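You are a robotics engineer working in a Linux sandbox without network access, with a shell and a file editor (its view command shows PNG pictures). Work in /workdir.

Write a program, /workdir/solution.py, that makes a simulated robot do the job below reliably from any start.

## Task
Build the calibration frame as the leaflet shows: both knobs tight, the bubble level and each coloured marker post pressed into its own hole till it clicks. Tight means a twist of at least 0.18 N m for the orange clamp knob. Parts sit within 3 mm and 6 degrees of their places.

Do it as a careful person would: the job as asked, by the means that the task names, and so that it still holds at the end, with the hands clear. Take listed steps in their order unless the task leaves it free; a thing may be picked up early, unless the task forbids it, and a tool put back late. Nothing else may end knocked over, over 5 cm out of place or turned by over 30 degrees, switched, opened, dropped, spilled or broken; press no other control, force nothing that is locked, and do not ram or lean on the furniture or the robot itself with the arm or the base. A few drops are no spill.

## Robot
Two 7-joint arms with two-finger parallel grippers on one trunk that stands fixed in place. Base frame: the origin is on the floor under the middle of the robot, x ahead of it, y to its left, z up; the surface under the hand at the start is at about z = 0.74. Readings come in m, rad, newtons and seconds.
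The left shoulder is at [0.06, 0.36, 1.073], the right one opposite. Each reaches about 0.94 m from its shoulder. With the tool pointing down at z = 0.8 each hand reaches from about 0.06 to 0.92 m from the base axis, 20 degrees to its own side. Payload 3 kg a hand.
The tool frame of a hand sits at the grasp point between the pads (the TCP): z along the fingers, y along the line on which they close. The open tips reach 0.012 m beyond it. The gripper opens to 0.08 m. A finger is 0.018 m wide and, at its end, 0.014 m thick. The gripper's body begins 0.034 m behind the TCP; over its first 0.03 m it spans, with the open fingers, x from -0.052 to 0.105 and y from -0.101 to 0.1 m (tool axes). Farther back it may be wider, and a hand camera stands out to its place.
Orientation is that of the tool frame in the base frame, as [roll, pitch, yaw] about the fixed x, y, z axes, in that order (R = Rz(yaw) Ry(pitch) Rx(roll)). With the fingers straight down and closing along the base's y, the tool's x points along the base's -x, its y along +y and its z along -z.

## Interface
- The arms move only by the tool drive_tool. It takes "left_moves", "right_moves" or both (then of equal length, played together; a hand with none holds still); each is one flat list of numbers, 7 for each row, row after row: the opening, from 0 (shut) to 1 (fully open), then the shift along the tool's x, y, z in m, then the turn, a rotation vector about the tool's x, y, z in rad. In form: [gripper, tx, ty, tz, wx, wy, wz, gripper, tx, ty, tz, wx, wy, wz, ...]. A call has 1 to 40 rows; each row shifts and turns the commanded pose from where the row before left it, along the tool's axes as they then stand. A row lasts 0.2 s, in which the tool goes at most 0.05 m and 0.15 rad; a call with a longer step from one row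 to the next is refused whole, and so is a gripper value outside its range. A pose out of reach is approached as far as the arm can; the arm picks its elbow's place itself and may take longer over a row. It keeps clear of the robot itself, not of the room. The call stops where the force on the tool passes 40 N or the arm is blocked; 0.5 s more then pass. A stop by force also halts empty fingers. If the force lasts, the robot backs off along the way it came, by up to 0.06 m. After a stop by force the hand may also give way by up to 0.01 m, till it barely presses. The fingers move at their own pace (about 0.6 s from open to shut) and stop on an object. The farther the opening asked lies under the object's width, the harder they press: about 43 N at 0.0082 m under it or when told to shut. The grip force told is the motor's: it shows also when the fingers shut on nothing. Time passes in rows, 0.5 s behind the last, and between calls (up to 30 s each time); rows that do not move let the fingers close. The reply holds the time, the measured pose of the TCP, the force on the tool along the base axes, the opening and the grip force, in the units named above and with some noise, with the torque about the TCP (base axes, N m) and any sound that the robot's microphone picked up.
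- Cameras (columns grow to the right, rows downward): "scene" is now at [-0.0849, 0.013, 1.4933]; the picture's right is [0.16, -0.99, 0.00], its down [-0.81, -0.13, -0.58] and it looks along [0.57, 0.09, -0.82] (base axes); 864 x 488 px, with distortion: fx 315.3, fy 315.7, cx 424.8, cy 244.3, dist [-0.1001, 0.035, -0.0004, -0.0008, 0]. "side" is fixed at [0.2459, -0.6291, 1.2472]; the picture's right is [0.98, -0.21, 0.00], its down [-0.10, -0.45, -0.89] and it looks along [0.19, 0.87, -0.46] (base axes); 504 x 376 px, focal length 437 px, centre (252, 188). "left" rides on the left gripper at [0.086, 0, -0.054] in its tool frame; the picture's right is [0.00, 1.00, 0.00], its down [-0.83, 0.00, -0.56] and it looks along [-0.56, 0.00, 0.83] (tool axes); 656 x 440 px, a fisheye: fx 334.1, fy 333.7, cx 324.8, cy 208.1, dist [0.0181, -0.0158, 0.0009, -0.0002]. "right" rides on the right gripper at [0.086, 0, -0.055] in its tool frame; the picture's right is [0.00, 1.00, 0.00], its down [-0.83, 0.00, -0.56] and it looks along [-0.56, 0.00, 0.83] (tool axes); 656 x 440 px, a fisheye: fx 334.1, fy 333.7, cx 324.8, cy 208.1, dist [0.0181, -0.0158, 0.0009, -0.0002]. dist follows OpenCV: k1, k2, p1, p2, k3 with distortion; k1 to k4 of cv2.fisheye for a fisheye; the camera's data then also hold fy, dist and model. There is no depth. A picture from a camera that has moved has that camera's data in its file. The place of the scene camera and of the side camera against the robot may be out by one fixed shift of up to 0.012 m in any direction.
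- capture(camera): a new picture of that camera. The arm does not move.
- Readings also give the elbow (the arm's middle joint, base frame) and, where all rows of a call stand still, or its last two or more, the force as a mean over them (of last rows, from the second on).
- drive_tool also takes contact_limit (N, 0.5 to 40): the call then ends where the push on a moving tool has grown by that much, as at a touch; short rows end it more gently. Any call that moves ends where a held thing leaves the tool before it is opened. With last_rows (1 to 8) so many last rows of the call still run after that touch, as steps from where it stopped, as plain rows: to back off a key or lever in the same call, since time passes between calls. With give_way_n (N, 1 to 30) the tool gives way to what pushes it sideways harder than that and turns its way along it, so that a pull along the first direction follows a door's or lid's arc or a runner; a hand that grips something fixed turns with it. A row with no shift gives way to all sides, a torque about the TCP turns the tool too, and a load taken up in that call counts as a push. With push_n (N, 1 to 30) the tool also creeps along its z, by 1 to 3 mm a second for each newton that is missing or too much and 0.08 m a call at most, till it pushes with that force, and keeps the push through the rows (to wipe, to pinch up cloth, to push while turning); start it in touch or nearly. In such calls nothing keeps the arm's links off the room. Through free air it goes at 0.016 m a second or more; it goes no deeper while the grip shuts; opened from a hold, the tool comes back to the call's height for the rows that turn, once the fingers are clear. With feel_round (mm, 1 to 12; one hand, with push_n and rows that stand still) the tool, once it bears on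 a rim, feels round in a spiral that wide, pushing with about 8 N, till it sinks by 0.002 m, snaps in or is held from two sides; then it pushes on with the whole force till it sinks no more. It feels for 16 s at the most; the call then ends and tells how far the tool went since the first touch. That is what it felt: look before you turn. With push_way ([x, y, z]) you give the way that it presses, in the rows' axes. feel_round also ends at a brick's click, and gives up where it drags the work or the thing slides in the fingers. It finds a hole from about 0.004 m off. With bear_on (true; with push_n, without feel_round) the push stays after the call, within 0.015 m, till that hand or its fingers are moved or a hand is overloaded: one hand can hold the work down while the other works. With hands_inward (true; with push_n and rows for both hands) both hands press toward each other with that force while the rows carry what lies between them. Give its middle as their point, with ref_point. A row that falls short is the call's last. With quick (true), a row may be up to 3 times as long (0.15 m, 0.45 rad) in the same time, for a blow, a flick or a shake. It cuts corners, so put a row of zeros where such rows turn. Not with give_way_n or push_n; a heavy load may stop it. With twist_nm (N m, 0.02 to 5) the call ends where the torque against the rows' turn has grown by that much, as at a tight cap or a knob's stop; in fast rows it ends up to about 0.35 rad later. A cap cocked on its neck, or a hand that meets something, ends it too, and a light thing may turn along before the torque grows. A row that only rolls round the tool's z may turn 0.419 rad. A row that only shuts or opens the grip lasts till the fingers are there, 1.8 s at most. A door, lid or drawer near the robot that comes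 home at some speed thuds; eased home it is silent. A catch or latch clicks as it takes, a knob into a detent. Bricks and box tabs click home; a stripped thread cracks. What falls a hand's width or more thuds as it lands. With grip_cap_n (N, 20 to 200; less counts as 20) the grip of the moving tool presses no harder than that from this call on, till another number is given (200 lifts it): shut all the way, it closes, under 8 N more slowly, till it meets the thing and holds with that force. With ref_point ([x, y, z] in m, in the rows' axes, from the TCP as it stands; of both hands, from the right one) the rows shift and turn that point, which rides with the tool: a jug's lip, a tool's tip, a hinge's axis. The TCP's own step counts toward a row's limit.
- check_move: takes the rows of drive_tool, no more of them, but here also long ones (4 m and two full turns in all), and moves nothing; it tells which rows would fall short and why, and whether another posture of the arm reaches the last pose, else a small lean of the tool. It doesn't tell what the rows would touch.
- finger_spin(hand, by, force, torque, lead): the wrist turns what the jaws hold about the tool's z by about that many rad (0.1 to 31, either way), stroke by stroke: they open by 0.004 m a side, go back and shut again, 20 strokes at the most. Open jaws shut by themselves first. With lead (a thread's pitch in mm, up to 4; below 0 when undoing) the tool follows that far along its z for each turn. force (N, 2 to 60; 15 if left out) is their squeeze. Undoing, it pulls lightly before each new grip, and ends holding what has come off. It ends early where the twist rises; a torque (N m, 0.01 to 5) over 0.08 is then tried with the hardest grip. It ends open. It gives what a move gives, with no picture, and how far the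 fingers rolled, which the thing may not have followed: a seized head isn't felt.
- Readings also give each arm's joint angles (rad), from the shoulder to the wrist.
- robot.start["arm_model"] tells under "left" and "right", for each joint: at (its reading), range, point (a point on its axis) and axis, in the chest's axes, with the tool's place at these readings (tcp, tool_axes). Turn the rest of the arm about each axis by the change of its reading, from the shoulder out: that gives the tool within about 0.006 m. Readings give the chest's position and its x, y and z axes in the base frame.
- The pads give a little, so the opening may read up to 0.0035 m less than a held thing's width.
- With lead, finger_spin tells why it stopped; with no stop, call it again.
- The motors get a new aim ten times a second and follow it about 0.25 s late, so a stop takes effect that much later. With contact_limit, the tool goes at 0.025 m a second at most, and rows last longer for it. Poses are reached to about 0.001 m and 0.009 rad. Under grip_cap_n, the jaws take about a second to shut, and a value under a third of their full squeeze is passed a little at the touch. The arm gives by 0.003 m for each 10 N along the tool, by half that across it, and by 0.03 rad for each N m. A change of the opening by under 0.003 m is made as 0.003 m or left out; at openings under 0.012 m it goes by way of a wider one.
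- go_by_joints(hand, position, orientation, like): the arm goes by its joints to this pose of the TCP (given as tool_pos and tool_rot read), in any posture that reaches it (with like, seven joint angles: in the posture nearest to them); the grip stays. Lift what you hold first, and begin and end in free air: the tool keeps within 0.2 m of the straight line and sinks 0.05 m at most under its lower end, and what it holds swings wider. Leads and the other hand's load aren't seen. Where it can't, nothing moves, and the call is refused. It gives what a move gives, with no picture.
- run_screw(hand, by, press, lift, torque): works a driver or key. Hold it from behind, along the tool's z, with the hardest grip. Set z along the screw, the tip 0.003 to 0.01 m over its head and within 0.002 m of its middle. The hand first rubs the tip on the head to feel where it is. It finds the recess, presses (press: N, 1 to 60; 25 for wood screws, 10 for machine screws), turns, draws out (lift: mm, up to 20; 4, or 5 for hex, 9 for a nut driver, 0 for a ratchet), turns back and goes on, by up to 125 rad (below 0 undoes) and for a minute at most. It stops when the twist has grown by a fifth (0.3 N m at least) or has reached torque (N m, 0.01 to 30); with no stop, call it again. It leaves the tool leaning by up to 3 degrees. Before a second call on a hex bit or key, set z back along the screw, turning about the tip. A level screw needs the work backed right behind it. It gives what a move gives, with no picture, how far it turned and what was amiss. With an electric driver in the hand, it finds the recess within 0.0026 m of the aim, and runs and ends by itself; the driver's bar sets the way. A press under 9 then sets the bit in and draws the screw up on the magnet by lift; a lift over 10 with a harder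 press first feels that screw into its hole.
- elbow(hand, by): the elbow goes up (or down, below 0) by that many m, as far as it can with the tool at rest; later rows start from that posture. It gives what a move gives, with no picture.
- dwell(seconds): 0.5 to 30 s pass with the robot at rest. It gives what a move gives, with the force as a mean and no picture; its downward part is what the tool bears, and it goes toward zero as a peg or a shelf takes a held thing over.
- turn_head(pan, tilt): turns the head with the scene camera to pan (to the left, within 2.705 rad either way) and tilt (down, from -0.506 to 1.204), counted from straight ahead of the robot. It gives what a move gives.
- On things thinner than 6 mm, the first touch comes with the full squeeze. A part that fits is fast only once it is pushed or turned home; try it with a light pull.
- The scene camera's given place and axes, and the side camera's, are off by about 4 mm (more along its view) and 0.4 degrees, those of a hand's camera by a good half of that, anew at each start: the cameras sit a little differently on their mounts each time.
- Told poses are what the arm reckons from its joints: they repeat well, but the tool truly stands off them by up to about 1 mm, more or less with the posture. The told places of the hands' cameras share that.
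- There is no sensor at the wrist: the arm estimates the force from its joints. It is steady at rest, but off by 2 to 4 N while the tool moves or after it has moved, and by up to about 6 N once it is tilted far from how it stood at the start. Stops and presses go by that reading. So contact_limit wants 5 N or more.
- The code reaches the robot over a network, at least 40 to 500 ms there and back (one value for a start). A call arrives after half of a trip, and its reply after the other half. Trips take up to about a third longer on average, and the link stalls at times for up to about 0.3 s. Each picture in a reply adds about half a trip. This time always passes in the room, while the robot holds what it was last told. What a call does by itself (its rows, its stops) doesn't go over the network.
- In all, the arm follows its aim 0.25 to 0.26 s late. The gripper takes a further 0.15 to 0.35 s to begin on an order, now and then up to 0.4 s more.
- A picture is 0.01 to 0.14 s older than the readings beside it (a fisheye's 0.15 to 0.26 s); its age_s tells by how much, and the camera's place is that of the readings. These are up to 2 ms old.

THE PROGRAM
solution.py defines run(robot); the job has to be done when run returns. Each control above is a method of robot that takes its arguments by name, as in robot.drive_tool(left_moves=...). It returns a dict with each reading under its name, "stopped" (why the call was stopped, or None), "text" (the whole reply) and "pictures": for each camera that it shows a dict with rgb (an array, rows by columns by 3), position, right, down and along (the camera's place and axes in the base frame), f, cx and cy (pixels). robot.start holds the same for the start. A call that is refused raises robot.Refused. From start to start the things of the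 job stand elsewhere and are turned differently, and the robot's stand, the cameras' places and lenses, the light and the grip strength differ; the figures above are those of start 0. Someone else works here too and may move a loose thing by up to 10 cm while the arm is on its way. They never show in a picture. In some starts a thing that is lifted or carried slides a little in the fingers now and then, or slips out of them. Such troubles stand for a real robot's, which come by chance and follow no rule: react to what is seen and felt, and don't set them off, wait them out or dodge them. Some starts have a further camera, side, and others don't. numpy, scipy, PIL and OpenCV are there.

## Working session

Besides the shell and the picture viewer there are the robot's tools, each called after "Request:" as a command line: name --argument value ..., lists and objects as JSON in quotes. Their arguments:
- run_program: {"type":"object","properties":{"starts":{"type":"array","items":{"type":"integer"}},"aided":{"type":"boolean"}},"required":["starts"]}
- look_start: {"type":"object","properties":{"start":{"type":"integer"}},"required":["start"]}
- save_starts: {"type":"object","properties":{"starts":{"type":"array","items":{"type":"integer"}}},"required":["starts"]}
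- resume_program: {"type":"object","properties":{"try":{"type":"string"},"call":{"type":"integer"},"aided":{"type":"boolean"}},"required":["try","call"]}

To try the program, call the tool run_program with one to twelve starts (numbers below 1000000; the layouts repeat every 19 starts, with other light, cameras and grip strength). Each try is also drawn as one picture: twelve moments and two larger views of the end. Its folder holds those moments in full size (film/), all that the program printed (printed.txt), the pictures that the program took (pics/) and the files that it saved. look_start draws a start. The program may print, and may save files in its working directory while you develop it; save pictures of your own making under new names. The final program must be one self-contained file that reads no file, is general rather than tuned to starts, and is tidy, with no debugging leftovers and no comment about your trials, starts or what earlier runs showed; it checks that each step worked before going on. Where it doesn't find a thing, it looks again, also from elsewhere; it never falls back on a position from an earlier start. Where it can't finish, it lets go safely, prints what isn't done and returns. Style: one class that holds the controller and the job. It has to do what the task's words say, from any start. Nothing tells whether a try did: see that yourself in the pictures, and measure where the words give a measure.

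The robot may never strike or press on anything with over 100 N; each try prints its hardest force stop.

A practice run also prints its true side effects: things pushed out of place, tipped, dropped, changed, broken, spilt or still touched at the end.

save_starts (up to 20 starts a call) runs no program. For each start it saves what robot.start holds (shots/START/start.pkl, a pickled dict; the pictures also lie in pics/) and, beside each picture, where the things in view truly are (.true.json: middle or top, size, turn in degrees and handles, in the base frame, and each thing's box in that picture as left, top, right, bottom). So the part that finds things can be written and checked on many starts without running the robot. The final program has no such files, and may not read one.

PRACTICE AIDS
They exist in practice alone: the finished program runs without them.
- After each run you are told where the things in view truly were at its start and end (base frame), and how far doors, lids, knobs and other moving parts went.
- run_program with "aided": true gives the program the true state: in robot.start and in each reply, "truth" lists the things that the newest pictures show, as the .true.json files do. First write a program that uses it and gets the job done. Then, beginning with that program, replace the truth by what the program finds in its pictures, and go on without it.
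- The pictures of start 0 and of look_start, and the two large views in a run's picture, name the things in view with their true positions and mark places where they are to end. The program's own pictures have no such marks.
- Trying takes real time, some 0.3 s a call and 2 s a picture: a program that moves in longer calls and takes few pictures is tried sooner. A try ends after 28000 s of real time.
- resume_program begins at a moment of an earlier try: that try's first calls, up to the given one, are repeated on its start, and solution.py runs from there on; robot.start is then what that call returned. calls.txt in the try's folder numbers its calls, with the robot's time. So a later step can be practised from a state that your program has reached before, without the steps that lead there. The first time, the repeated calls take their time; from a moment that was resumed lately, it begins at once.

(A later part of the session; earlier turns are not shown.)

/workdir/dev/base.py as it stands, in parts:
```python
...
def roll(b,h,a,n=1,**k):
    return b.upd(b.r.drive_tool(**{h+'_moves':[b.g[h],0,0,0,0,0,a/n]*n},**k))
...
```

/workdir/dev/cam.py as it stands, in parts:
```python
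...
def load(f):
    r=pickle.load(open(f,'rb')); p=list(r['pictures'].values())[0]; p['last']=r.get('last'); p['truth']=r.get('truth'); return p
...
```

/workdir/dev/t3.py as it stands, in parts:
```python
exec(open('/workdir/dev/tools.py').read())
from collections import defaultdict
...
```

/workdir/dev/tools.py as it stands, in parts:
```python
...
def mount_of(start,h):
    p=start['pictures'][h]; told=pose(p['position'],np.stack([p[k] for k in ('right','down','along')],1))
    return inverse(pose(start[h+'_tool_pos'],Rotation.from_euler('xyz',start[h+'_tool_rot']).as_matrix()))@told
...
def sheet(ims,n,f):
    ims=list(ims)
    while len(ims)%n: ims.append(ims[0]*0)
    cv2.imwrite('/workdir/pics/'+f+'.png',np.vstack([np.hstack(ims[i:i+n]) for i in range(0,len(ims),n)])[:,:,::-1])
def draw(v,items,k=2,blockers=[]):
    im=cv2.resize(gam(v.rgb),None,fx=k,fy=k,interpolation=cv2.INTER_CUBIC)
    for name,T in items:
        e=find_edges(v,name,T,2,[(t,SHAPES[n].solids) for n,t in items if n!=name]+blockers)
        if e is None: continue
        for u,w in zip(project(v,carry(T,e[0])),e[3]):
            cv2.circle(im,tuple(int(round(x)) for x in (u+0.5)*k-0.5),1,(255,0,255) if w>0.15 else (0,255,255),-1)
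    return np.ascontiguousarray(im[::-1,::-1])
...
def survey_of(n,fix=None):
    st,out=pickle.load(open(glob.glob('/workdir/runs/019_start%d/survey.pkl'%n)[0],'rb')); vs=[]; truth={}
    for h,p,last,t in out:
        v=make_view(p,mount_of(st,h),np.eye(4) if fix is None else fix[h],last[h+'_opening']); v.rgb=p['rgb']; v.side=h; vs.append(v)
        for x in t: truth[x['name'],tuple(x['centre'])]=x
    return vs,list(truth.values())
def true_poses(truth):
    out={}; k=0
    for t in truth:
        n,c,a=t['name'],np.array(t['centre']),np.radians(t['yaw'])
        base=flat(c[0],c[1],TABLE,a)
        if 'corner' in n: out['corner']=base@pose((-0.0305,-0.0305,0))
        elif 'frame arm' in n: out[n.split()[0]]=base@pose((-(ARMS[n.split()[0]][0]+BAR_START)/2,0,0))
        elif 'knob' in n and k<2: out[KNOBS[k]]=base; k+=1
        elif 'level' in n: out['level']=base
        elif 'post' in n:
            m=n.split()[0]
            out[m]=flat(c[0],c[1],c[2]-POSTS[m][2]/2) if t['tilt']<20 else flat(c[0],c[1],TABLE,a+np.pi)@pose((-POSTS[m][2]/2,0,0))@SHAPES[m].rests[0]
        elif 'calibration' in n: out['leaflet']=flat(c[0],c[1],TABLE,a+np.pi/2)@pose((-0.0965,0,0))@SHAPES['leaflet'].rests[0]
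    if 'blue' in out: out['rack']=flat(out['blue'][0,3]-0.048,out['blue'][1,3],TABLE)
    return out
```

```bash
cd /workdir; python3 - <<'EOF'
import pickle,numpy as np
st=pickle.load(open('shots/0/start.pkl','rb'))
m=st['arm_model']['left']; print(m)
EOF
cat > dev/a_model.py <<'EOF'
"""Builds the calibration frame: corner piece, two arms, two knobs, bubble level and five posts.

The hand cameras find every part by fitting a model of it to their pictures. The corner piece is
put where both arms can work on the whole frame, and the parts follow in the leaflet's order.
Lengths are in metres, angles in radians, and poses are 4 x 4 matrices.
"""
from collections import namedtuple
from functools import lru_cache
from itertools import product
from types import SimpleNamespace

import cv2
import numpy as np
from scipy.ndimage import distance_transform_edt, gaussian_filter1d
from scipy.spatial import cKDTree
from scipy.spatial.transform import Rotation

TABLE = 0.74
HANDS = ("left", "right")
SIDE = {"left": 1, "right": -1}
OTHER = {"left": "right", "right": "left"}
EX, EY, EZ = np.eye(3)
SAME = np.eye(4)


# ---------------------------------------------------------------- poses

def pose(place=(0, 0, 0), turn=(0, 0, 0)):
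    """A pose from a place and either a rotation vector or a matrix of axes."""
    out = np.eye(4)
    turn = np.asarray(turn, float)
    out[:3, :3] = turn if turn.ndim == 2 else cv2.Rodrigues(turn)[0]
    out[:3, 3] = place
    return out


def flat(x, y, z, yaw=0.0):
    """Level poses; the arguments may be arrays."""
    x, y, z, yaw = np.broadcast_arrays(x, y, z, yaw)
    out = np.tile(SAME, x.shape + (1, 1))
    out[..., 0, 0] = out[..., 1, 1] = np.cos(yaw)
    out[..., 0, 1], out[..., 1, 0] = -np.sin(yaw), np.sin(yaw)
    out[..., :3, 3] = np.stack([x, y, z], -1)
    return out


def inverse(frames):
    return np.linalg.inv(frames)


def moved(frames, shift):
    out = frames.copy()
    out[..., :3, 3] += shift
    return out


def carry(frames, points):
    """Points given in one or many frames, in the axes those frames are given in."""
    points = np.asarray(points, float)
    origins = frames[..., :3, 3] if points.ndim == 1 else frames[..., None, :3, 3]
    return points @ np.swapaxes(frames[..., :3, :3], -1, -2) + origins


def turn_of(frame):
    return Rotation.from_matrix(frame[:3, :3]).as_rotvec()


def yaw_of(frames):
    return np.arctan2(frames[..., 1, 0], frames[..., 0, 0])


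def norm(vectors):
    return np.sqrt(np.square(vectors).sum(-1))


def unit(vectors):
    return vectors / (norm(vectors)[..., None] + 1e-12)


def wrap(angle):
    return (angle + np.pi) % (2 * np.pi) - np.pi


def ramp(value, zero, one):
    return np.clip((value - zero) / (one - zero), 0, 1)


def grid(*axes):
    return np.stack(np.meshgrid(*axes, indexing="ij"), -1).reshape(-1, len(axes))


def spokes(count, first=0.0, last=2 * np.pi):
    angles = first + (np.arange(count) + 0.5) * (last - first) / count
    return np.stack([np.cos(angles), np.sin(angles), 0 * angles], 1)


# ---------------------------------------------------------------- solids

Solid = namedtuple("Solid", "kind centre half colour")
ROUND_AXES = {"box": 0, "rod": 2, "ball": 3}


def box(x, y, z, colour=None):
    limits = np.sort([x, y, z], axis=1)
    return Solid("box", limits.mean(1), np.diff(limits)[:, 0] / 2, colour)


def rod(radius, low, high, colour=None, x=0.0, y=0.0):
    half = np.array([radius, radius, (high - low) / 2])
    return Solid("rod", np.array([x, y, (low + high) / 2]), half, colour)


def ball(radius, z, colour=None):
    return Solid("ball", z * EZ, np.full(3, radius), colour)


def span(solid, eye, rays, grow):
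    """Where the rays from the eye enter and leave the solid; they miss it if not near < far."""
    start, half, axes = eye - solid.centre, solid.half + grow, ROUND_AXES[solid.kind]
    rays = np.where(np.abs(rays) < 1e-9, 1e-9, rays)
    low, high = (-half - start) / rays, (half - start) / rays
    near, far = np.minimum(low, high).max(-1), np.maximum(low, high).min(-1)
    if axes:
        rays, start = rays[..., :axes], start[:axes]
        a, b = (rays * rays).sum(-1), rays @ start
        root = np.sqrt(np.maximum(b * b - a * (start @ start - half[0] ** 2), 0))
        near, far = np.maximum(near, (-b - root) / a), np.minimum(far, (-b + root) / a)
    return near, far


def hidden(points, eye, blockers, grow=0.0015):
    """Which points lie behind one of the (pose, solids) blockers as seen from the eye."""
    out = np.zeros(points.shape[:-1], bool)
    for frame, solids in blockers:
        start, rays = (eye - frame[:3, 3]) @ frame[:3, :3], (points - eye) @ frame[:3, :3]
        for solid in solids:
            near, far = span(solid, start, rays, grow)
            out |= (near < far) & (near < 1) & (near > 0)
    return out


def distance(solid, points):
    """Distance of points from the solid, zero inside it."""
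    offset = np.abs(points - solid.centre)
    if solid.kind == "ball":
        return np.maximum(norm(offset) - solid.half[0], 0)
    if solid.kind == "rod":
        offset = np.stack([norm(offset[..., :2]), offset[..., 2]], -1)
    return norm(np.maximum(offset - solid.half[-offset.shape[-1]:], 0))


def skin(solid, pitch, grow=0.0):
    """Points on the surface of the solid."""
    half, axes = solid.half + grow, ROUND_AXES[solid.kind]
    points = grid(*(np.linspace(-h, h, int(2 * h / pitch) + 2) for h in half))
    points = points[np.isclose(np.abs(points), half).any(1)]
    if axes:
        points[:, :axes] = unit(points[:, :axes]) * np.abs(points[:, :axes]).max(1, keepdims=True)
    return points + solid.centre


# ---------------------------------------------------------------- the kit

Mark = namedtuple("Mark", "colour points along outward")
Probe = namedtuple("Probe", "colour points inside")
Shape = namedtuple("Shape", "solids marks probes rests")

PLATE, SOCKET_TOP, BAR_TOP, STUD_TOP = 0.014, 0.022, 0.026, 0.037
DOWEL, STUD, BAR_START, BAR_HALF = 0.037, 0.069, 0.024, 0.013
KNOB_HEIGHT, LEVEL_HEIGHT = 0.013, 0.020
PIN, COLLAR, BALL = 0.0095, 0.026, 0.0095
RACK_TOP, RACK_HOLES = 0.014, 0.048 * np.arange(-2, 3)
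ARMS = {"long arm": (0.245, 0.0), "short arm": (0.175, np.pi / 2)}
KNOBS = {"first knob": "long arm", "second knob": "short arm"}
POSTS = {"green post": ("short arm", 0.118, 0.058), "red post": ("short arm", 0.158, 0.093),
         "yellow post": ("long arm", 0.175, 0.070), "white post": ("long arm", 0.125, 0.081),
         "blue post": ("long arm", 0.228, 0.106)}
STEPS = (("long arm",), ("short arm",), tuple(KNOBS), ("level",), ("green post", "red post"),
         ("yellow post", "white post", "blue post"))
PARTS = sum(STEPS, ())
LEAFLETS = ("leaflet", "other leaflet")


def circle(colour, centre, radius, directions, side=1):
    """A level arc with the colour inside it, or outside it if side is -1."""
    return Mark(colour, centre + radius * directions, np.cross(EZ, directions), side * directions)


def line(colour, start, end, outward):
    """A straight edge with the colour on the side away from outward."""
    start, end = np.array(start, float), np.array(end, float)
    count = int(np.clip(norm(end - start) / 0.003, 3, 30))
    points = start + np.linspace(0.06, 0.94, count)[:, None] * (end - start)
    return Mark(colour, points, np.tile(unit(end - start), (count, 1)), np.tile(outward, (count, 1)))


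def outline(colour, corners, z):
    corners = np.array([(x, y, z) for x, y in corners])
    return [line(colour, a, b, np.cross(unit(b - a), EZ)) for a, b in zip(corners, np.roll(corners, -1, 0))]


def patch(colour, points):
    """Points that have to show the colour."""
    return Probe(colour, np.array(points, float)[:, None], True)


def halo(colour, marks, every, gap):
    """Places beside the edges that must not show the colour both at their top and on the table."""
    points = np.vstack([(mark.points + gap * mark.outward)[every // 3::every] for mark in marks])
    return Probe(colour, np.stack([points, points * (1, 1, 0)], 1), False)


def colour_of(post):
    return post.split()[0].replace("white", "grey")


def corner_shape():
    solids = [box((-0.025, 0.086), (-0.025, 0.025), (0, PLATE)), box((-0.025, 0.025), (0.025, 0.086), (0, PLATE)),
              box((0.025, 0.0375), (0.025, 0.0375), (0, PLATE)), rod(0.0185, PLATE, SOCKET_TOP)]
    for x, y in np.eye(2):
        solids += [rod(0.003, PLATE, SOCKET_TOP, None, x * DOWEL, y * DOWEL),
                   rod(0.003, PLATE, STUD_TOP, None, x * STUD, y * STUD)]
    marks = outline("grey", [(-0.025, -0.025), (0.086, -0.025), (0.086, 0.025), (0.05, 0.025),
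                             (0.025, 0.05), (0.025, 0.086), (-0.025, 0.086)], PLATE)
    leg = grid((0.019, 0.05, 0.08, -0.019), (0.019, -0.019), [PLATE])
    probes = [patch("grey", np.vstack([leg, leg[2:6, [1, 0, 2]]])), halo("grey", marks, 8, 0.006)]
    return Shape(solids, marks, probes, [SAME])


def arm_shape(name):
    end, wide = ARMS[name][0], (-BAR_HALF, BAR_HALF)
    solids = [box((BAR_START, end), wide, (PLATE, BAR_TOP), "black"),
              box((0.089, 0.101), wide, (0, PLATE)), box((end - 0.013, end - 0.001), wide, (0, PLATE))]
    marks, rings = [], []
    for post, (arm, x, _) in POSTS.items():
        if arm == name:
            centre = np.array([x, 0, BAR_TOP])
            ends = np.vstack([spokes(8, -0.8, 0.8), -spokes(8, -0.8, 0.8)])
            marks += [circle("bright", centre, 0.0084, spokes(28), -1), circle("bright", centre, 0.0107, ends)]
            rings.append(patch(colour_of(post), centre + 0.0095 * spokes(6)))
    bar = grid(np.roll(np.linspace(BAR_START + 0.006, end - 0.004, 7), -2), (-0.007, 0.007), [0.02])
    sides = outline("black", [(BAR_START, -BAR_HALF), (end, -BAR_HALF), (end, BAR_HALF), (BAR_START, BAR_HALF)], BAR_TOP)
    rests = [SAME] + [pose(BAR_HALF * EZ, roll * EX) for roll in (-np.pi / 2, np.pi / 2)]
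    return Shape(solids, marks, [patch("black", bar), halo("black", sides, 5, 0.006)] + rings, rests)


def post_shape(name):
    length, colour = POSTS[name][2], colour_of(name)
    solids = [rod(0.0073, PIN, COLLAR, colour), rod(0.004, COLLAR, length - 2 * BALL + 0.001, colour),
              ball(BALL, length - BALL, "grey"), rod(0.0028, 0, PIN)]
    body = np.r_[0.018, 0.013, 0.023, np.linspace(0.03, length - 0.024, 3)]
    around = 0.016 * spokes(6) + (COLLAR + length - 2 * BALL) / 2 * EZ
    probes = [patch(colour, body[:, None] * EZ), patch("grey", (length - BALL) * EZ + 0.005 * spokes(4)),
              Probe(colour, around[:, None], False)]
    slope = (BALL - 0.0073) / (length - BALL - PIN)
    return Shape(solids, [], probes, [pose((0.0073 - slope * PIN) * EZ, (np.pi / 2 - slope) * EY)])


def knob_shape():
    top = KNOB_HEIGHT * EZ
    probes = [patch("orange", top + 0.009 * spokes(8)), halo("orange", [circle("", top, 0.0137, spokes(8))], 1, 0.005)]
    return Shape([rod(0.0137, 0, KNOB_HEIGHT, "orange")], [circle("black", top, 0.0031, spokes(12))], probes, [SAME])


def level_shape():
    vial = circle("lime", LEVEL_HEIGHT * EZ, 0.0105, spokes(36))
    probes = [patch("lime", LEVEL_HEIGHT * EZ + 0.007 * spokes(8)), halo("lime", [vial], 4, 0.005)]
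    return Shape([rod(0.013, 0, LEVEL_HEIGHT)], [vial], probes, [SAME])


def rack_shape():
    sides = outline("wood", [(-0.128, -0.019), (0.128, -0.019), (0.128, 0.019), (-0.128, 0.019)], RACK_TOP)
    probes = [patch("wood", grid((0.024, -0.122, -0.072, 0.072, 0.122), (-0.012, 0.012), [RACK_TOP])),
              halo("wood", sides, 6, 0.006)]
    return Shape([box((-0.128, 0.128), (-0.019, 0.019), (0, RACK_TOP), "wood")], [], probes, [SAME])


def leaflet_shape():
    """The sheet stands along z of its own frame and rests leaning back."""
    marks = [line("grey", (0, y, 0), (0, y + 0.14, 0), -EZ) for y in (-0.21, -0.07, 0.07)]
    marks += [line("grey", (0, y, 0), (0, y, 0.12), np.sign(y) * EY) for y in (-0.21, 0.21)]
    margin = np.vstack([grid([0], np.roll(np.linspace(-0.2, 0.2, 9), 5), [0.01]), grid([0], (-0.2, 0.2), (0.06, 0.12))])
    before = grid([-0.007], np.linspace(-0.2, 0.2, 9), [-0.01])
    beside = grid([0], (-0.222, 0.222), (0.003, 0.02))
    probes = [patch("grey", margin), patch("table", before), Probe("grey", beside[:, None], False)]
    return Shape([box((0, 0.004), (-0.21, 0.21), (0, 0.33))], marks, probes, [pose(turn=0.61 * EY)])


SHAPES = {"corner": corner_shape(), "level": level_shape(), "rack": rack_shape(),
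          **{name: arm_shape(name) for name in ARMS}, **{name: knob_shape() for name in KNOBS},
          **{name: post_shape(name) for name in POSTS}, **{name: leaflet_shape() for name in LEAFLETS}}


@lru_cache(None)
def cloud(name, pitch=0.005):
    return np.vstack([skin(solid, pitch) for solid in SHAPES[name].solids])


@lru_cache(None)
def middle_of(name):
    return cloud(name).mean(0) if name in ARMS or name == "corner" else cloud(name).mean(0) * EZ


def base_of(name):
    """The part that this one is fitted to."""
    return POSTS[name][0] if name in POSTS else "corner"


def seat_of(name):
    """Where a part belongs, in the frame of the part it is fitted to."""
    if name in ARMS:
        return flat(0, 0, 0, ARMS[name][1])
    if name in POSTS:
        return pose((POSTS[name][1], 0, BAR_TOP - PIN))
    if name in KNOBS:
        return seat_of(KNOBS[name]) @ pose((STUD, 0, BAR_TOP))
    return pose(PLATE * EZ)


def assembled(corner, names=PARTS):
    """The poses of the corner piece and of these parts once they are fitted."""
    poses = {"corner": corner}
    for name in PARTS:
        poses[name] = poses[base_of(name)] @ seat_of(name)
    return {name: poses[name] for name in ("corner", *names)}


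def finger_solids(opening):
    solids = []
    for side in (-1, 1):
        gap = side * opening / 2
        solids += [box((-0.009, 0.009), (gap, gap + side * 0.014), (-0.005, 0.012)),
                   box((-0.01, 0.01), (gap + side * 0.008, gap + side * 0.021), (-0.015, -0.005)),
                   box((-0.011, 0.011), (gap + side * 0.011, gap + side * 0.027), (-0.034, -0.015))]
    return solids


PALM = [box((-0.021, 0.021), (-0.104, 0.104), (-0.05, -0.034)), box((-0.031, 0.031), (-0.104, 0.104), (-0.125, -0.05)),
        box((-0.053, -0.02), (-0.019, 0.019), (-0.083, -0.043)), box((-0.047, 0.047), (-0.09, 0.09), (-0.165, -0.105)),
        rod(0.055, -0.3, -0.165)]
CAMERA = [box((0.07, 0.112), (-0.017, 0.017), (-0.082, -0.046)), box((0.025, 0.08), (-0.006, 0.006), (-0.098, -0.066))]
EOF
cat > dev/b_vision.py <<'EOF'


# ---------------------------------------------------------------- pictures

def project(view, points):
    """Pixels of base-frame points in a fisheye view."""
    local = (points - view.eye[:3, 3]) @ view.eye[:3, :3]
    radius = norm(local[..., :2]) + 1e-12
    angle = np.arctan2(radius, local[..., 2])
    bent = angle * np.polyval(view.lens, np.minimum(angle * angle, 2))
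    return local[..., :2] * (bent / radius)[..., None] * view.focal + view.middle


def rays_of(view, pixels):
    offset = (pixels - view.middle) / view.focal
    bent = angle = norm(offset) + 1e-12
    for _ in range(4):
        angle = bent / np.polyval(view.lens, angle * angle)
    rays = np.concatenate([offset * (np.sin(angle) / bent)[..., None], np.cos(angle)[..., None]], -1)
    return rays @ view.eye[:3, :3].T


def sample(image, pixels, how=cv2.INTER_LINEAR):
    places = pixels.astype(np.float32).reshape(len(pixels), -1, 2)
    return cv2.remap(image, places, None, how).reshape(pixels.shape[:-1])


def free_pixels(view, blockers):
    """1 where the view reaches the table's level past the blockers, else 0."""
    rows, columns = view.size
    pixels = np.stack(np.meshgrid(np.arange(0, columns, 4), np.arange(0, rows, 4)), -1) + 1.5
    eye, rays = view.eye[:3, 3], rays_of(view, pixels)
    points = eye + rays * ((TABLE - eye[2]) / np.minimum(rays[..., 2], -0.05))[..., None]
    free = ~hidden(points, eye, blockers, 0.002) & (norm(pixels - view.middle) < 1.02 * view.focal[0])
    return cv2.resize(free.astype(np.float32), (columns, rows), interpolation=cv2.INTER_NEAREST)


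def table_colour(pixels):
    """The commonest colour among the brighter pixels."""
    pixels = pixels[pixels.mean(1) >= 0.25 * np.percentile(pixels.mean(1), 90)] + 1e-4
    tint = np.log(pixels[:, ::2] / pixels[:, 1:2])
    middle = np.median(tint, 0)
    for reach in (0.25, 0.15, 0.1):
        gaps = norm(tint - middle)
        near = gaps <= max(reach, gaps.min())
        middle = np.median(tint[near], 0)
    return np.median(pixels[near], 0)


def make_view(picture, mount, fix, opening):
    """A hand camera's picture with its geometry and with its colours told against the table top."""
    told = pose(picture["position"], np.stack([picture[k] for k in ("right", "down", "along")], 1))
    view = SimpleNamespace(eye=told @ fix, tool=told @ inverse(mount), size=picture["rgb"].shape[:2],
                           focal=np.array([picture["f"], picture["fy"]]), lens=[*picture["dist"][::-1], 1.0],
                           middle=np.array([picture["cx"], picture["cy"]]))
    view.blockers = [(view.tool, PALM[:2] + finger_solids(opening))]
    view.free = free_pixels(view, view.blockers)
    light = cv2.GaussianBlur((picture["rgb"].astype(np.float32) / 255) ** 2.2, (0, 0), 0.7)
    light /= table_colour(light[::4, ::4][view.free[::4, ::4] > 0])
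    level = light.mean(-1)
    r, g, b = np.moveaxis((light + 0.02) / (3 * level[..., None] + 0.06), -1, 0)
    view.edges = {"bright": light.max(-1), "black": -level, "grey": 2 * (b - r), "red": 2 * (r - g),
                  "orange": 2 * (r - b), "wood": 2 * (r - b), "green": 3 * (g - r), "yellow": 2 - 6 * b,
                  "blue": 2 * (b - r), "lime": 2 * (g - b)}
    lit = ramp(level, 0.08, 0.2)
    view.colours = {"table": ramp(np.abs(b - r) + np.abs(g - 1 / 3), 0.08, 0.045) * ramp(level, 0.15, 0.3),
                    "black": ramp(level, 0.2, 0.08),
                    "grey": ramp(b - r, 0.035, 0.08) * ramp(b, 0.65, 0.55) * ramp(g, 0.38, 0.34) * lit,
                    "orange": ramp(r - g, 0.12, 0.24) * ramp(g, 0.32, 0.29) * ramp(g, 0.13, 0.18) * lit,
                    "red": ramp(r - g, 0.25, 0.45) * ramp(g, 0.22, 0.17),
                    "yellow": ramp(g - b, 0.15, 0.28) * ramp(r - g, 0, 0.05) * ramp(g, 0.355, 0.385),
                    "lime": ramp(g - r, 0.02, 0.1) * ramp(r - b, -0.02, 0.04) * ramp(level, 0.25, 0.45),
                    "green": ramp(g - r, 0.15, 0.3) * ramp(g - b, 0.08, 0.2) * ramp(r, 0.3, 0.25),
                    "blue": ramp(b - g, 0.18, 0.35),
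                    "wood": ramp(r - b, 0.12, 0.2) * ramp(np.abs(g - 0.335), 0.06, 0.035)}
    return view


def block(view, poses):
    """Takes what these things hide out of the view."""
    blockers = [(frame, SHAPES[name].solids) for name, frame in poses.items()]
    view.blockers = view.blockers + blockers
    view.free = view.free * free_pixels(view, blockers)


# ---------------------------------------------------------------- searching by colour

def shown(views, probe, frames):
    """The share of a probe's visible points that look as they should, for each of the frames."""
    count, heights = probe.points.shape[:2]
    points = carry(frames, probe.points.reshape(-1, 3)).reshape(-1, count, heights, 3)
    total = weight = 0
    for view in views:
        pixels = project(view, points)
        free, value = (sample(image, pixels).min(-1) for image in (view.free, view.colours[probe.colour]))
        total = total + (free * (value if probe.inside else 1 - value)).sum(-1)
        weight = weight + free.sum(-1)
    return (total + (0.03 if probe.inside else 0.06) * count) / (weight + 0.12 * count)


def likeness(views, name, frames):
    """From 0 to 1, how well the part's colours match the pictures at each of the frames."""
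    body, second, *others = (shown(views, probe, frames) for probe in SHAPES[name].probes)
    if name in ARMS:
        return body * second * (0.6 + 0.4 * np.mean(others, 0))
    return body * np.prod([second, *others], 0) ** (1 / (1 + len(others)))


def search(views, name, cells, count=3):
    """The likeliest resting poses of a thing among the table's cells, best first."""
    shape, found = SHAPES[name], []
    key = shape.probes[0]._replace(points=shape.probes[0].points[:1])
    size = norm(np.ptp(cloud(name), axis=0))
    pitch = np.clip(size / 20, 0.005, 0.015)
    yaws = np.arange(0, 2 * np.pi, min(3 * pitch / size, 0.26))
    if name in KNOBS or name == "level":
        yaws = np.zeros(1)
    elif name in LEAFLETS:
        yaws = np.linspace(-0.7, 0.7, 15)
    for rest in shape.rests:
        rest = moved(rest, -carry(rest, key.points[0, 0]) * (1, 1, 0))

        def frames(states):
            return flat(states[:, 0], states[:, 1], TABLE, states[:, 2]) @ rest

        heat = np.concatenate([shown(views, key, frames(part)) for part in np.array_split(cells * (1, 1, 0), 4)])
        seeds = cells[np.argsort(-heat)[:np.count_nonzero(heat > 0.3)], :2]
        seeds = seeds[np.sort(np.unique(np.round(seeds / pitch), axis=0, return_index=True)[1])[:500]]
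        if not len(seeds):
            continue
        states = np.c_[np.repeat(seeds, len(yaws), 0), np.tile(yaws, len(seeds))]
        scores = likeness(views[::1 + (len(states) * len(views) > 40000)], name, frames(states))
        for _ in range(2 * count):
            state = states[scores.argmax()]
            scores[(norm(states[:, :2] - state[:2]) < 3 * pitch) & (np.abs(wrap(states[:, 2] - state[2])) < 0.5)] = -1
            for step in pitch * np.array([1, 0.7, 0.5, 0.3, 0.15]):
                tries = state + grid(*[(0, -step, step)] * 3) * (1, 1, 2 / size * (len(yaws) > 1))
                values = likeness(views, name, frames(tries))
                state = tries[values.argmax()]
            found.append((values.max(), frames(state[None])[0]))
    return [frame for _, frame in sorted(found, key=lambda entry: -entry[0])[:count]]


# ---------------------------------------------------------------- fitting edges

def silhouette(solid, eye):
    """The outline of one solid as seen from the eye, all in the frame of its part."""
    sight, half, marks = eye - solid.centre, solid.half, []
    if solid.kind == "ball":
        axis, slant = unit(sight), min(half[0] / norm(sight), 1)
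        across = unit(np.cross(axis, np.eye(3)[np.abs(axis).argmin()]))
        ring = spokes(36) @ np.stack([across, np.cross(axis, across), axis])
        outward = ring * np.sqrt(1 - slant ** 2) + axis * slant
        return [Mark(solid.colour, solid.centre + half[0] * outward, np.cross(axis, ring), outward)]
    if solid.kind == "rod":
        facing = np.arctan2(sight[1], sight[0])
        wide = np.arccos(min(half[0] / (norm(sight[:2]) + 1e-9), 1))
        for end in (-1, 1):
            limits = (wide, 2 * np.pi - wide) if end * sight[2] > half[2] else (-wide, wide)
            ring = spokes(int(np.ptp(limits) * 5) + 1, *np.add(limits, facing))
            rim = circle(solid.colour, solid.centre + end * half[2] * EZ, half[0], ring)
            marks.append(rim._replace(outward=unit(ring + end * EZ)))
            if wide > 0.3:
                outward = spokes(1, facing + end * wide, facing + end * wide)[0]
                middle = solid.centre + half[0] * outward
                marks.append(line(solid.colour, middle - half[2] * EZ, middle + half[2] * EZ, outward))
        return marks
    for axis, signs in product((0, 1), product((-1, 1), repeat=2)):
        others = [1 - axis, 2]
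        if (sight[others] * signs > half[others]).sum() == 1:
            outward = np.zeros(3)
            outward[others] = signs
            middle, reach = solid.centre + outward * half, np.eye(3)[axis] * (half - 0.002)
            marks.append(line(solid.colour, middle - reach, middle + reach, unit(outward)))
    return marks


def visible_edges(name, eye):
    """The marks and outlines of a part that its own body neither hides nor backs."""
    shape, marks = SHAPES[name], []
    for mark in shape.marks:
        if name in LEAFLETS or eye[2] > mark.points[0, 2]:
            above = [solid for solid in shape.solids if solid.centre[2] - solid.half[2] > mark.points[0, 2] - 1e-6]
            marks.append((mark, ~hidden(mark.points, eye, [(SAME, above if name == "corner" else [])])))
    for solid in shape.solids:
        for mark in silhouette(solid, eye) if solid.colour else []:
            keep = np.ones(len(mark.points), bool)
            for other in shape.solids:
                near, far = span(other, eye, mark.points - eye, 0.0008)
                keep &= (near >= far) | (other is solid)
            marks.append((mark, keep))
    return [Mark(mark.colour, *(part[keep] for part in mark[1:])) for mark, keep in marks if keep.any()]


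def find_edges(view, name, frame, reach, blockers):
    """Pairs each visible edge point of the part with the strongest step across it in the picture.

    Each row holds the point, its gap from the step in pixels, how that gap grows as the point
    moves, the step's strength and the number of its colour.
    """
    rows, steps = [np.zeros((0, 9))], np.arange(-reach - 2, reach + 2.01, 0.5)
    for mark in visible_edges(name, carry(inverse(frame), view.eye[:3, 3])):
        points = carry(frame, mark.points)
        pixels, *shifted = project(view, points + 1e-4 * np.eye(4, 3, -1)[:, None])
        flow = np.stack([(other - pixels) / 1e-4 for other in shifted], -1)
        along, outward = ((flow @ (ways @ frame[:3, :3].T)[..., None])[..., 0] for ways in mark[2:])
        normals = unit(along)[:, ::-1] * (1, -1)
        normals *= np.sign((normals * outward).sum(1, keepdims=True))
        profile = sample(view.edges[mark.colour], pixels[:, None] + steps[:, None] * normals[:, None], cv2.INTER_CUBIC)
        slope = -2 * gaussian_filter1d(profile, 1.5, axis=1, order=1)[:, 3:-3]
        best = (slope * (1 - 0.4 * (steps[3:-3] / reach) ** 2))[:, 1:-1].argmax(1) + 1
        before, top, after = (slope[np.arange(len(best)), best + k] for k in (-1, 0, 1))
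        peak = np.clip(0.25 * (before - after) / np.minimum(before - 2 * top + after, -1e-9), -1, 1)
        strength = 0.7 * ramp(top, 0.008, 0.05) if mark.colour == "grey" else ramp(top, 0.008, 0.1)
        inside = (pixels > 4).all(1) & (pixels < np.array(view.size[::-1]) - 5).all(1)
        inside &= norm(pixels - view.middle) < 1.02 * view.focal[0]
        rows.append(np.c_[points, -steps[3:-3][best] - peak, (normals[:, None] @ flow)[:, 0], strength,
                          np.full(len(best), list(view.edges).index(mark.colour))][inside])
    rows = np.vstack(rows)
    return rows[~hidden(rows[:, :3], view.eye[:3, 3], view.blockers + blockers)]


def motion_slopes(edges, centre):
    """How the edges' gaps grow with a shift of their part and with a turn of it about the centre."""
    return np.hstack([edges[:, 4:7], np.cross(edges[:, :3] - centre, edges[:, 4:7])])


def solve(edges, slopes, state, slack, reach):
    """One robust least-squares step; each colour's edges may also lie a little in or out."""
    kinds = edges[:, 8:] == np.unique(edges[:, 8])
    gaps, slopes = edges[:, 3] - slopes @ state, np.hstack([slopes, kinds])
    values, prior = np.r_[state, np.zeros(kinds.shape[1])], np.eye(slopes.shape[1]) / 0.4 ** 2
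    prior[:len(state), :len(state)] = np.linalg.inv(slack)
    for scale in np.geomspace(reach, max(0.5, reach / 6), 6):
        weighted = slopes.T * edges[:, 7] / (1 + ((gaps + slopes @ values) / scale) ** 2)
        values = np.linalg.solve(weighted @ slopes + prior, -weighted @ gaps)
    return values[:len(state)], (np.abs(gaps + slopes @ values) < 1.2) & (edges[:, 7] > 0.15)


def displaced(frame, centre, state):
    return pose(centre + state[:3], state[3:]) @ pose(-centre) @ frame


def spread(shifts, turns, axes=SAME[:3, :3]):
    """The covariance of a pose that may shift and turn by so much along and about the axes."""
    both = np.kron(np.eye(2), axes)
    return both @ np.diag(np.square([*shifts, *turns])) @ both.T


def fit(views, name, start, slack, blockers=(), reaches=(8, 4, 2), centre=None):
    """Refines a part's pose on its edges, within the slack, and tells the share of them that was found."""
    centre = carry(start, middle_of(name)) if centre is None else centre
    state, good = np.zeros(6), []
    for reach in reaches:
        frame = displaced(start, centre, state)
        edges = np.vstack([find_edges(view, name, frame, reach, list(blockers)) for view in views])
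        if len(edges) < 12:
            return start, 0.0
        state, good = solve(edges, motion_slopes(edges, centre + state[:3]), state, slack, reach)
    return displaced(start, centre, state), good.mean()


RESTING = spread((0.004, 0.004, 0.0002), (0.002, 0.002, 0.08))


def calibrate(views, poses):
    """The error of a hand camera's mount that makes its views agree on the resting parts."""
    names = list(poses)
    centres = [carry(poses[name], middle_of(name)) for name in names]
    slack = np.kron(np.eye(len(names) + 1), RESTING)
    slack[:6, :6] = spread([0.0025] * 3, [0.006] * 3)
    state, eyes = np.zeros(len(slack)), [view.eye for view in views]
    for reach in (6, 4, 2, 2):
        found, slopes = [], []
        for (k, name), view in product(enumerate(names), views):
            own = slice(6 * k + 6, 6 * k + 12)
            edges = find_edges(view, name, displaced(poses[name], centres[k], state[own]), reach, [])
            rows = np.zeros((len(edges), len(state)))
            rows[:, :6] = -motion_slopes(edges, view.eye[:3, 3]) @ np.kron(np.eye(2), view.eye[:3, :3])
            rows[:, own] = motion_slopes(edges, centres[k])
            found.append(edges)
            slopes.append(rows)
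        state, _ = solve(np.vstack(found), np.vstack(slopes), state, slack, reach)
        for view, eye in zip(views, eyes):
            view.eye = eye @ pose(state[:3], state[3:6])
    return pose(state[:3], state[3:6])


# ---------------------------------------------------------------- the table top

CELL, ORIGIN, EXTENT = 0.005, np.array([0.15, -0.85]), (200, 340)
CELLS = np.c_[ORIGIN + CELL * grid(*map(np.arange, EXTENT)), np.full(np.prod(EXTENT), TABLE)]


def chart(views):
    """Which cells show the bare table, and how far each cell lies inside the table's outline."""
    total = weight = 0
    for view in views:
        pixels = project(view, CELLS.reshape(*EXTENT, 3))
        free = sample(view.free, pixels)
        total, weight = total + free * sample(view.colours["table"], pixels), weight + free
    bare = total > 0.4 * weight + 0.1
    solid = cv2.morphologyEx((total > 0.7 * weight + 0.1).astype(np.uint8), cv2.MORPH_OPEN, np.ones((5, 5)))
    contours, _ = cv2.findContours(solid, cv2.RETR_EXTERNAL, cv2.CHAIN_APPROX_SIMPLE)
    top = np.zeros(EXTENT, np.uint8)
    if contours:
        cv2.fillConvexPoly(top, cv2.convexHull(max(contours, key=cv2.contourArea)), 1)
    return bare, CELL * distance_transform_edt(top)


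def read_map(values, points, pitch=CELL):
    """The values of a map of the table under these points."""
    index = np.rint((points[..., :2] - ORIGIN) / pitch).astype(int)
    return values[np.clip(index[..., 0], 0, values.shape[0] - 1), np.clip(index[..., 1], 0, values.shape[1] - 1)]
EOF
python3 - <<'EOF'
s=open('/workdir/dev/tools.py').read()
s=s.replace("out[n.split()[0]]=base@pose((-(ARMS[n.split()[0]][0]","out[n.split()[0]+' arm']=base@pose((-(ARMS[n.split()[0]+' arm'][0]").replace("out[KNOBS[k]]","out[list(KNOBS)[k]]").replace("m=n.split()[0]\n","m=n.split()[0]+' post'\n")
s=s.replace("""        e=find_edges(v,name,T,2,[(t,SHAPES[n].solids) for n,t in items if n!=name]+blockers)
        if e is None: continue
        for u,w in zip(project(v,carry(T,e[0])),e[3]):""","""        e=find_edges(v,name,T,2,[(t,SHAPES[n].solids) for n,t in items if n!=name]+blockers)
        for u,w in zip(project(v,e[:,:3]),e[:,7]):""")
open('/workdir/dev/tools.py','w').write(s)
EOF
cat > dev/t4.py <<'EOF'
exec(open('/workdir/dev/tools.py').read())
import time
ims=[]
for n in map(int,sys.argv[1:]):
    t0=time.time(); vs,truth=survey_of(n); P=true_poses(truth); t1=time.time()
    bare,depth=chart(vs); cells=CELLS[(depth.ravel()>0)&(CELLS[:,0]<1.0)]
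    ims.append(np.dstack([bare*255,(depth>0)*120,bare*0]).astype('uint8')[::-1,::-1])
    out=[]
    for name in ['leaflet','rack','corner','long arm','short arm','first knob','level','green post','yellow post']:
        t=time.time(); fr=search(vs,name,cells,4); r=[]
        for f in fr:
            g,q=fit(vs,name,f,RESTING); L=likeness(vs,name,g[None])[0]
            ref=[P[k] for k in (KNOBS if name in KNOBS else [name]) if k in P]
            e=min([norm(carry(g,middle_of(name))-carry(x,middle_of(name))) for x in ref]+[9]) if name not in LEAFLETS else min([norm(g[:3,3]-x[:3,3]) for x in ref]+[9])
            r.append('%.2f/%.2f/%d'%(L,q,min(e*1000,999)))
        print(n,name.ljust(11),'%.1fs'%(time.time()-t),'  '.join(r))
sheet(ims,4,'chart')
EOF
python3 dev/t4.py 0 9
```

```text
{'at': [0.12968, 0.00942, 0.09058, 2.2609, -0.00087, 0.87109, 0.22078], 'range': [[-2.86234, 2.86234], [-1.72788, 1.72788], [-2.86234, 2.86234], [0.10472, 3.03687], [-2.86234, 2.86234], [-0.57596, 3.12414], [-3.64774, 2.07694]], 'point': [[0.06, 0.36, 0.0], [0.06, 0.36, 0.0], [0.063, 0.3596, 0.316], [0.1435, 0.3416, 0.3152], [0.482, 0.2657, 0.1311], [0.482, 0.2657, 0.1311], [0.5679, 0.2464, 0.0241]], 'axis': [[0.0, 0.0, -1.0], [0.1293, 0.9916, 0.0], [-0.0094, 0.0012, -1.0], [0.2184, 0.9759, -0.0009], [-0.7465, 0.1677, 0.6439], [0.219, 0.9757, -0.0002], [0.0, 0.0002, 1.0]], 'slides': [False, False, False, False, False, False, False], 'tcp': [0.5679, 0.2463, -0.0759], 'tool_axes': [[-1.0, 0.0001, 0.0], [0.0001, 1.0, -0.0002], [0.0, -0.0002, -1.0]]}
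0 leaflet     0.3s 0.78/0.57/3  0.58/0.42/101  0.57/0.50/51  0.66/0.54/13
0 rack        0.4s 0.88/0.71/999  0.88/0.71/999  0.71/0.57/999  0.68/0.57/999
0 corner      0.9s 0.87/0.53/1  0.87/0.53/1  0.57/0.23/33  0.57/0.14/301
0 long arm    2.0s 0.80/0.67/1  0.67/0.67/5  0.67/0.67/5  0.56/0.33/5
0 short arm   2.5s 0.87/0.62/2  0.87/0.61/2  0.68/0.48/5  0.71/0.46/5
0 first knob  0.3s 0.95/0.55/1  0.95/0.55/0  0.94/0.60/1  0.94/0.60/1
0 level       0.1s 0.94/0.65/0  0.94/0.65/0  0.94/0.65/0  0.94/0.65/0
0 green post  0.4s 0.85/0.63/1  0.85/0.63/1  0.85/0.61/1  0.85/0.66/1
0 yellow post 0.5s 0.79/0.58/1  0.79/0.58/1  0.28/0.31/14  0.18/0.29/526
9 leaflet     0.3s 0.80/0.54/999  0.57/0.41/999  0.58/0.48/999  0.50/0.39/999
9 rack        0.5s 0.83/0.67/999  0.82/0.67/999  0.41/0.29/999  0.66/0.51/999
9 corner      0.9s 0.89/0.52/3  0.54/0.25/32  0.51/0.17/315  0.47/0.22/253
9 long arm    2.8s 0.66/0.54/0  0.53/0.49/5  0.53/0.49/5  0.50/0.35/5
9 short arm   2.6s 0.62/0.57/2  0.56/0.63/7  0.56/0.62/7  0.55/0.30/6
9 first knob  0.3s 0.93/0.69/1  0.93/0.69/1  0.93/0.69/1  0.93/0.69/1
9 level       0.1s 0.89/0.76/2  0.89/0.76/2  0.89/0.76/2  0.89/0.76/2
9 green post  0.4s 0.64/0.67/1  0.64/0.67/1  0.64/0.69/1  0.64/0.68/1
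9 yellow post 0.5s 0.78/0.63/0  0.78/0.64/0  0.78/0.64/0  0.34/0.28/712
```

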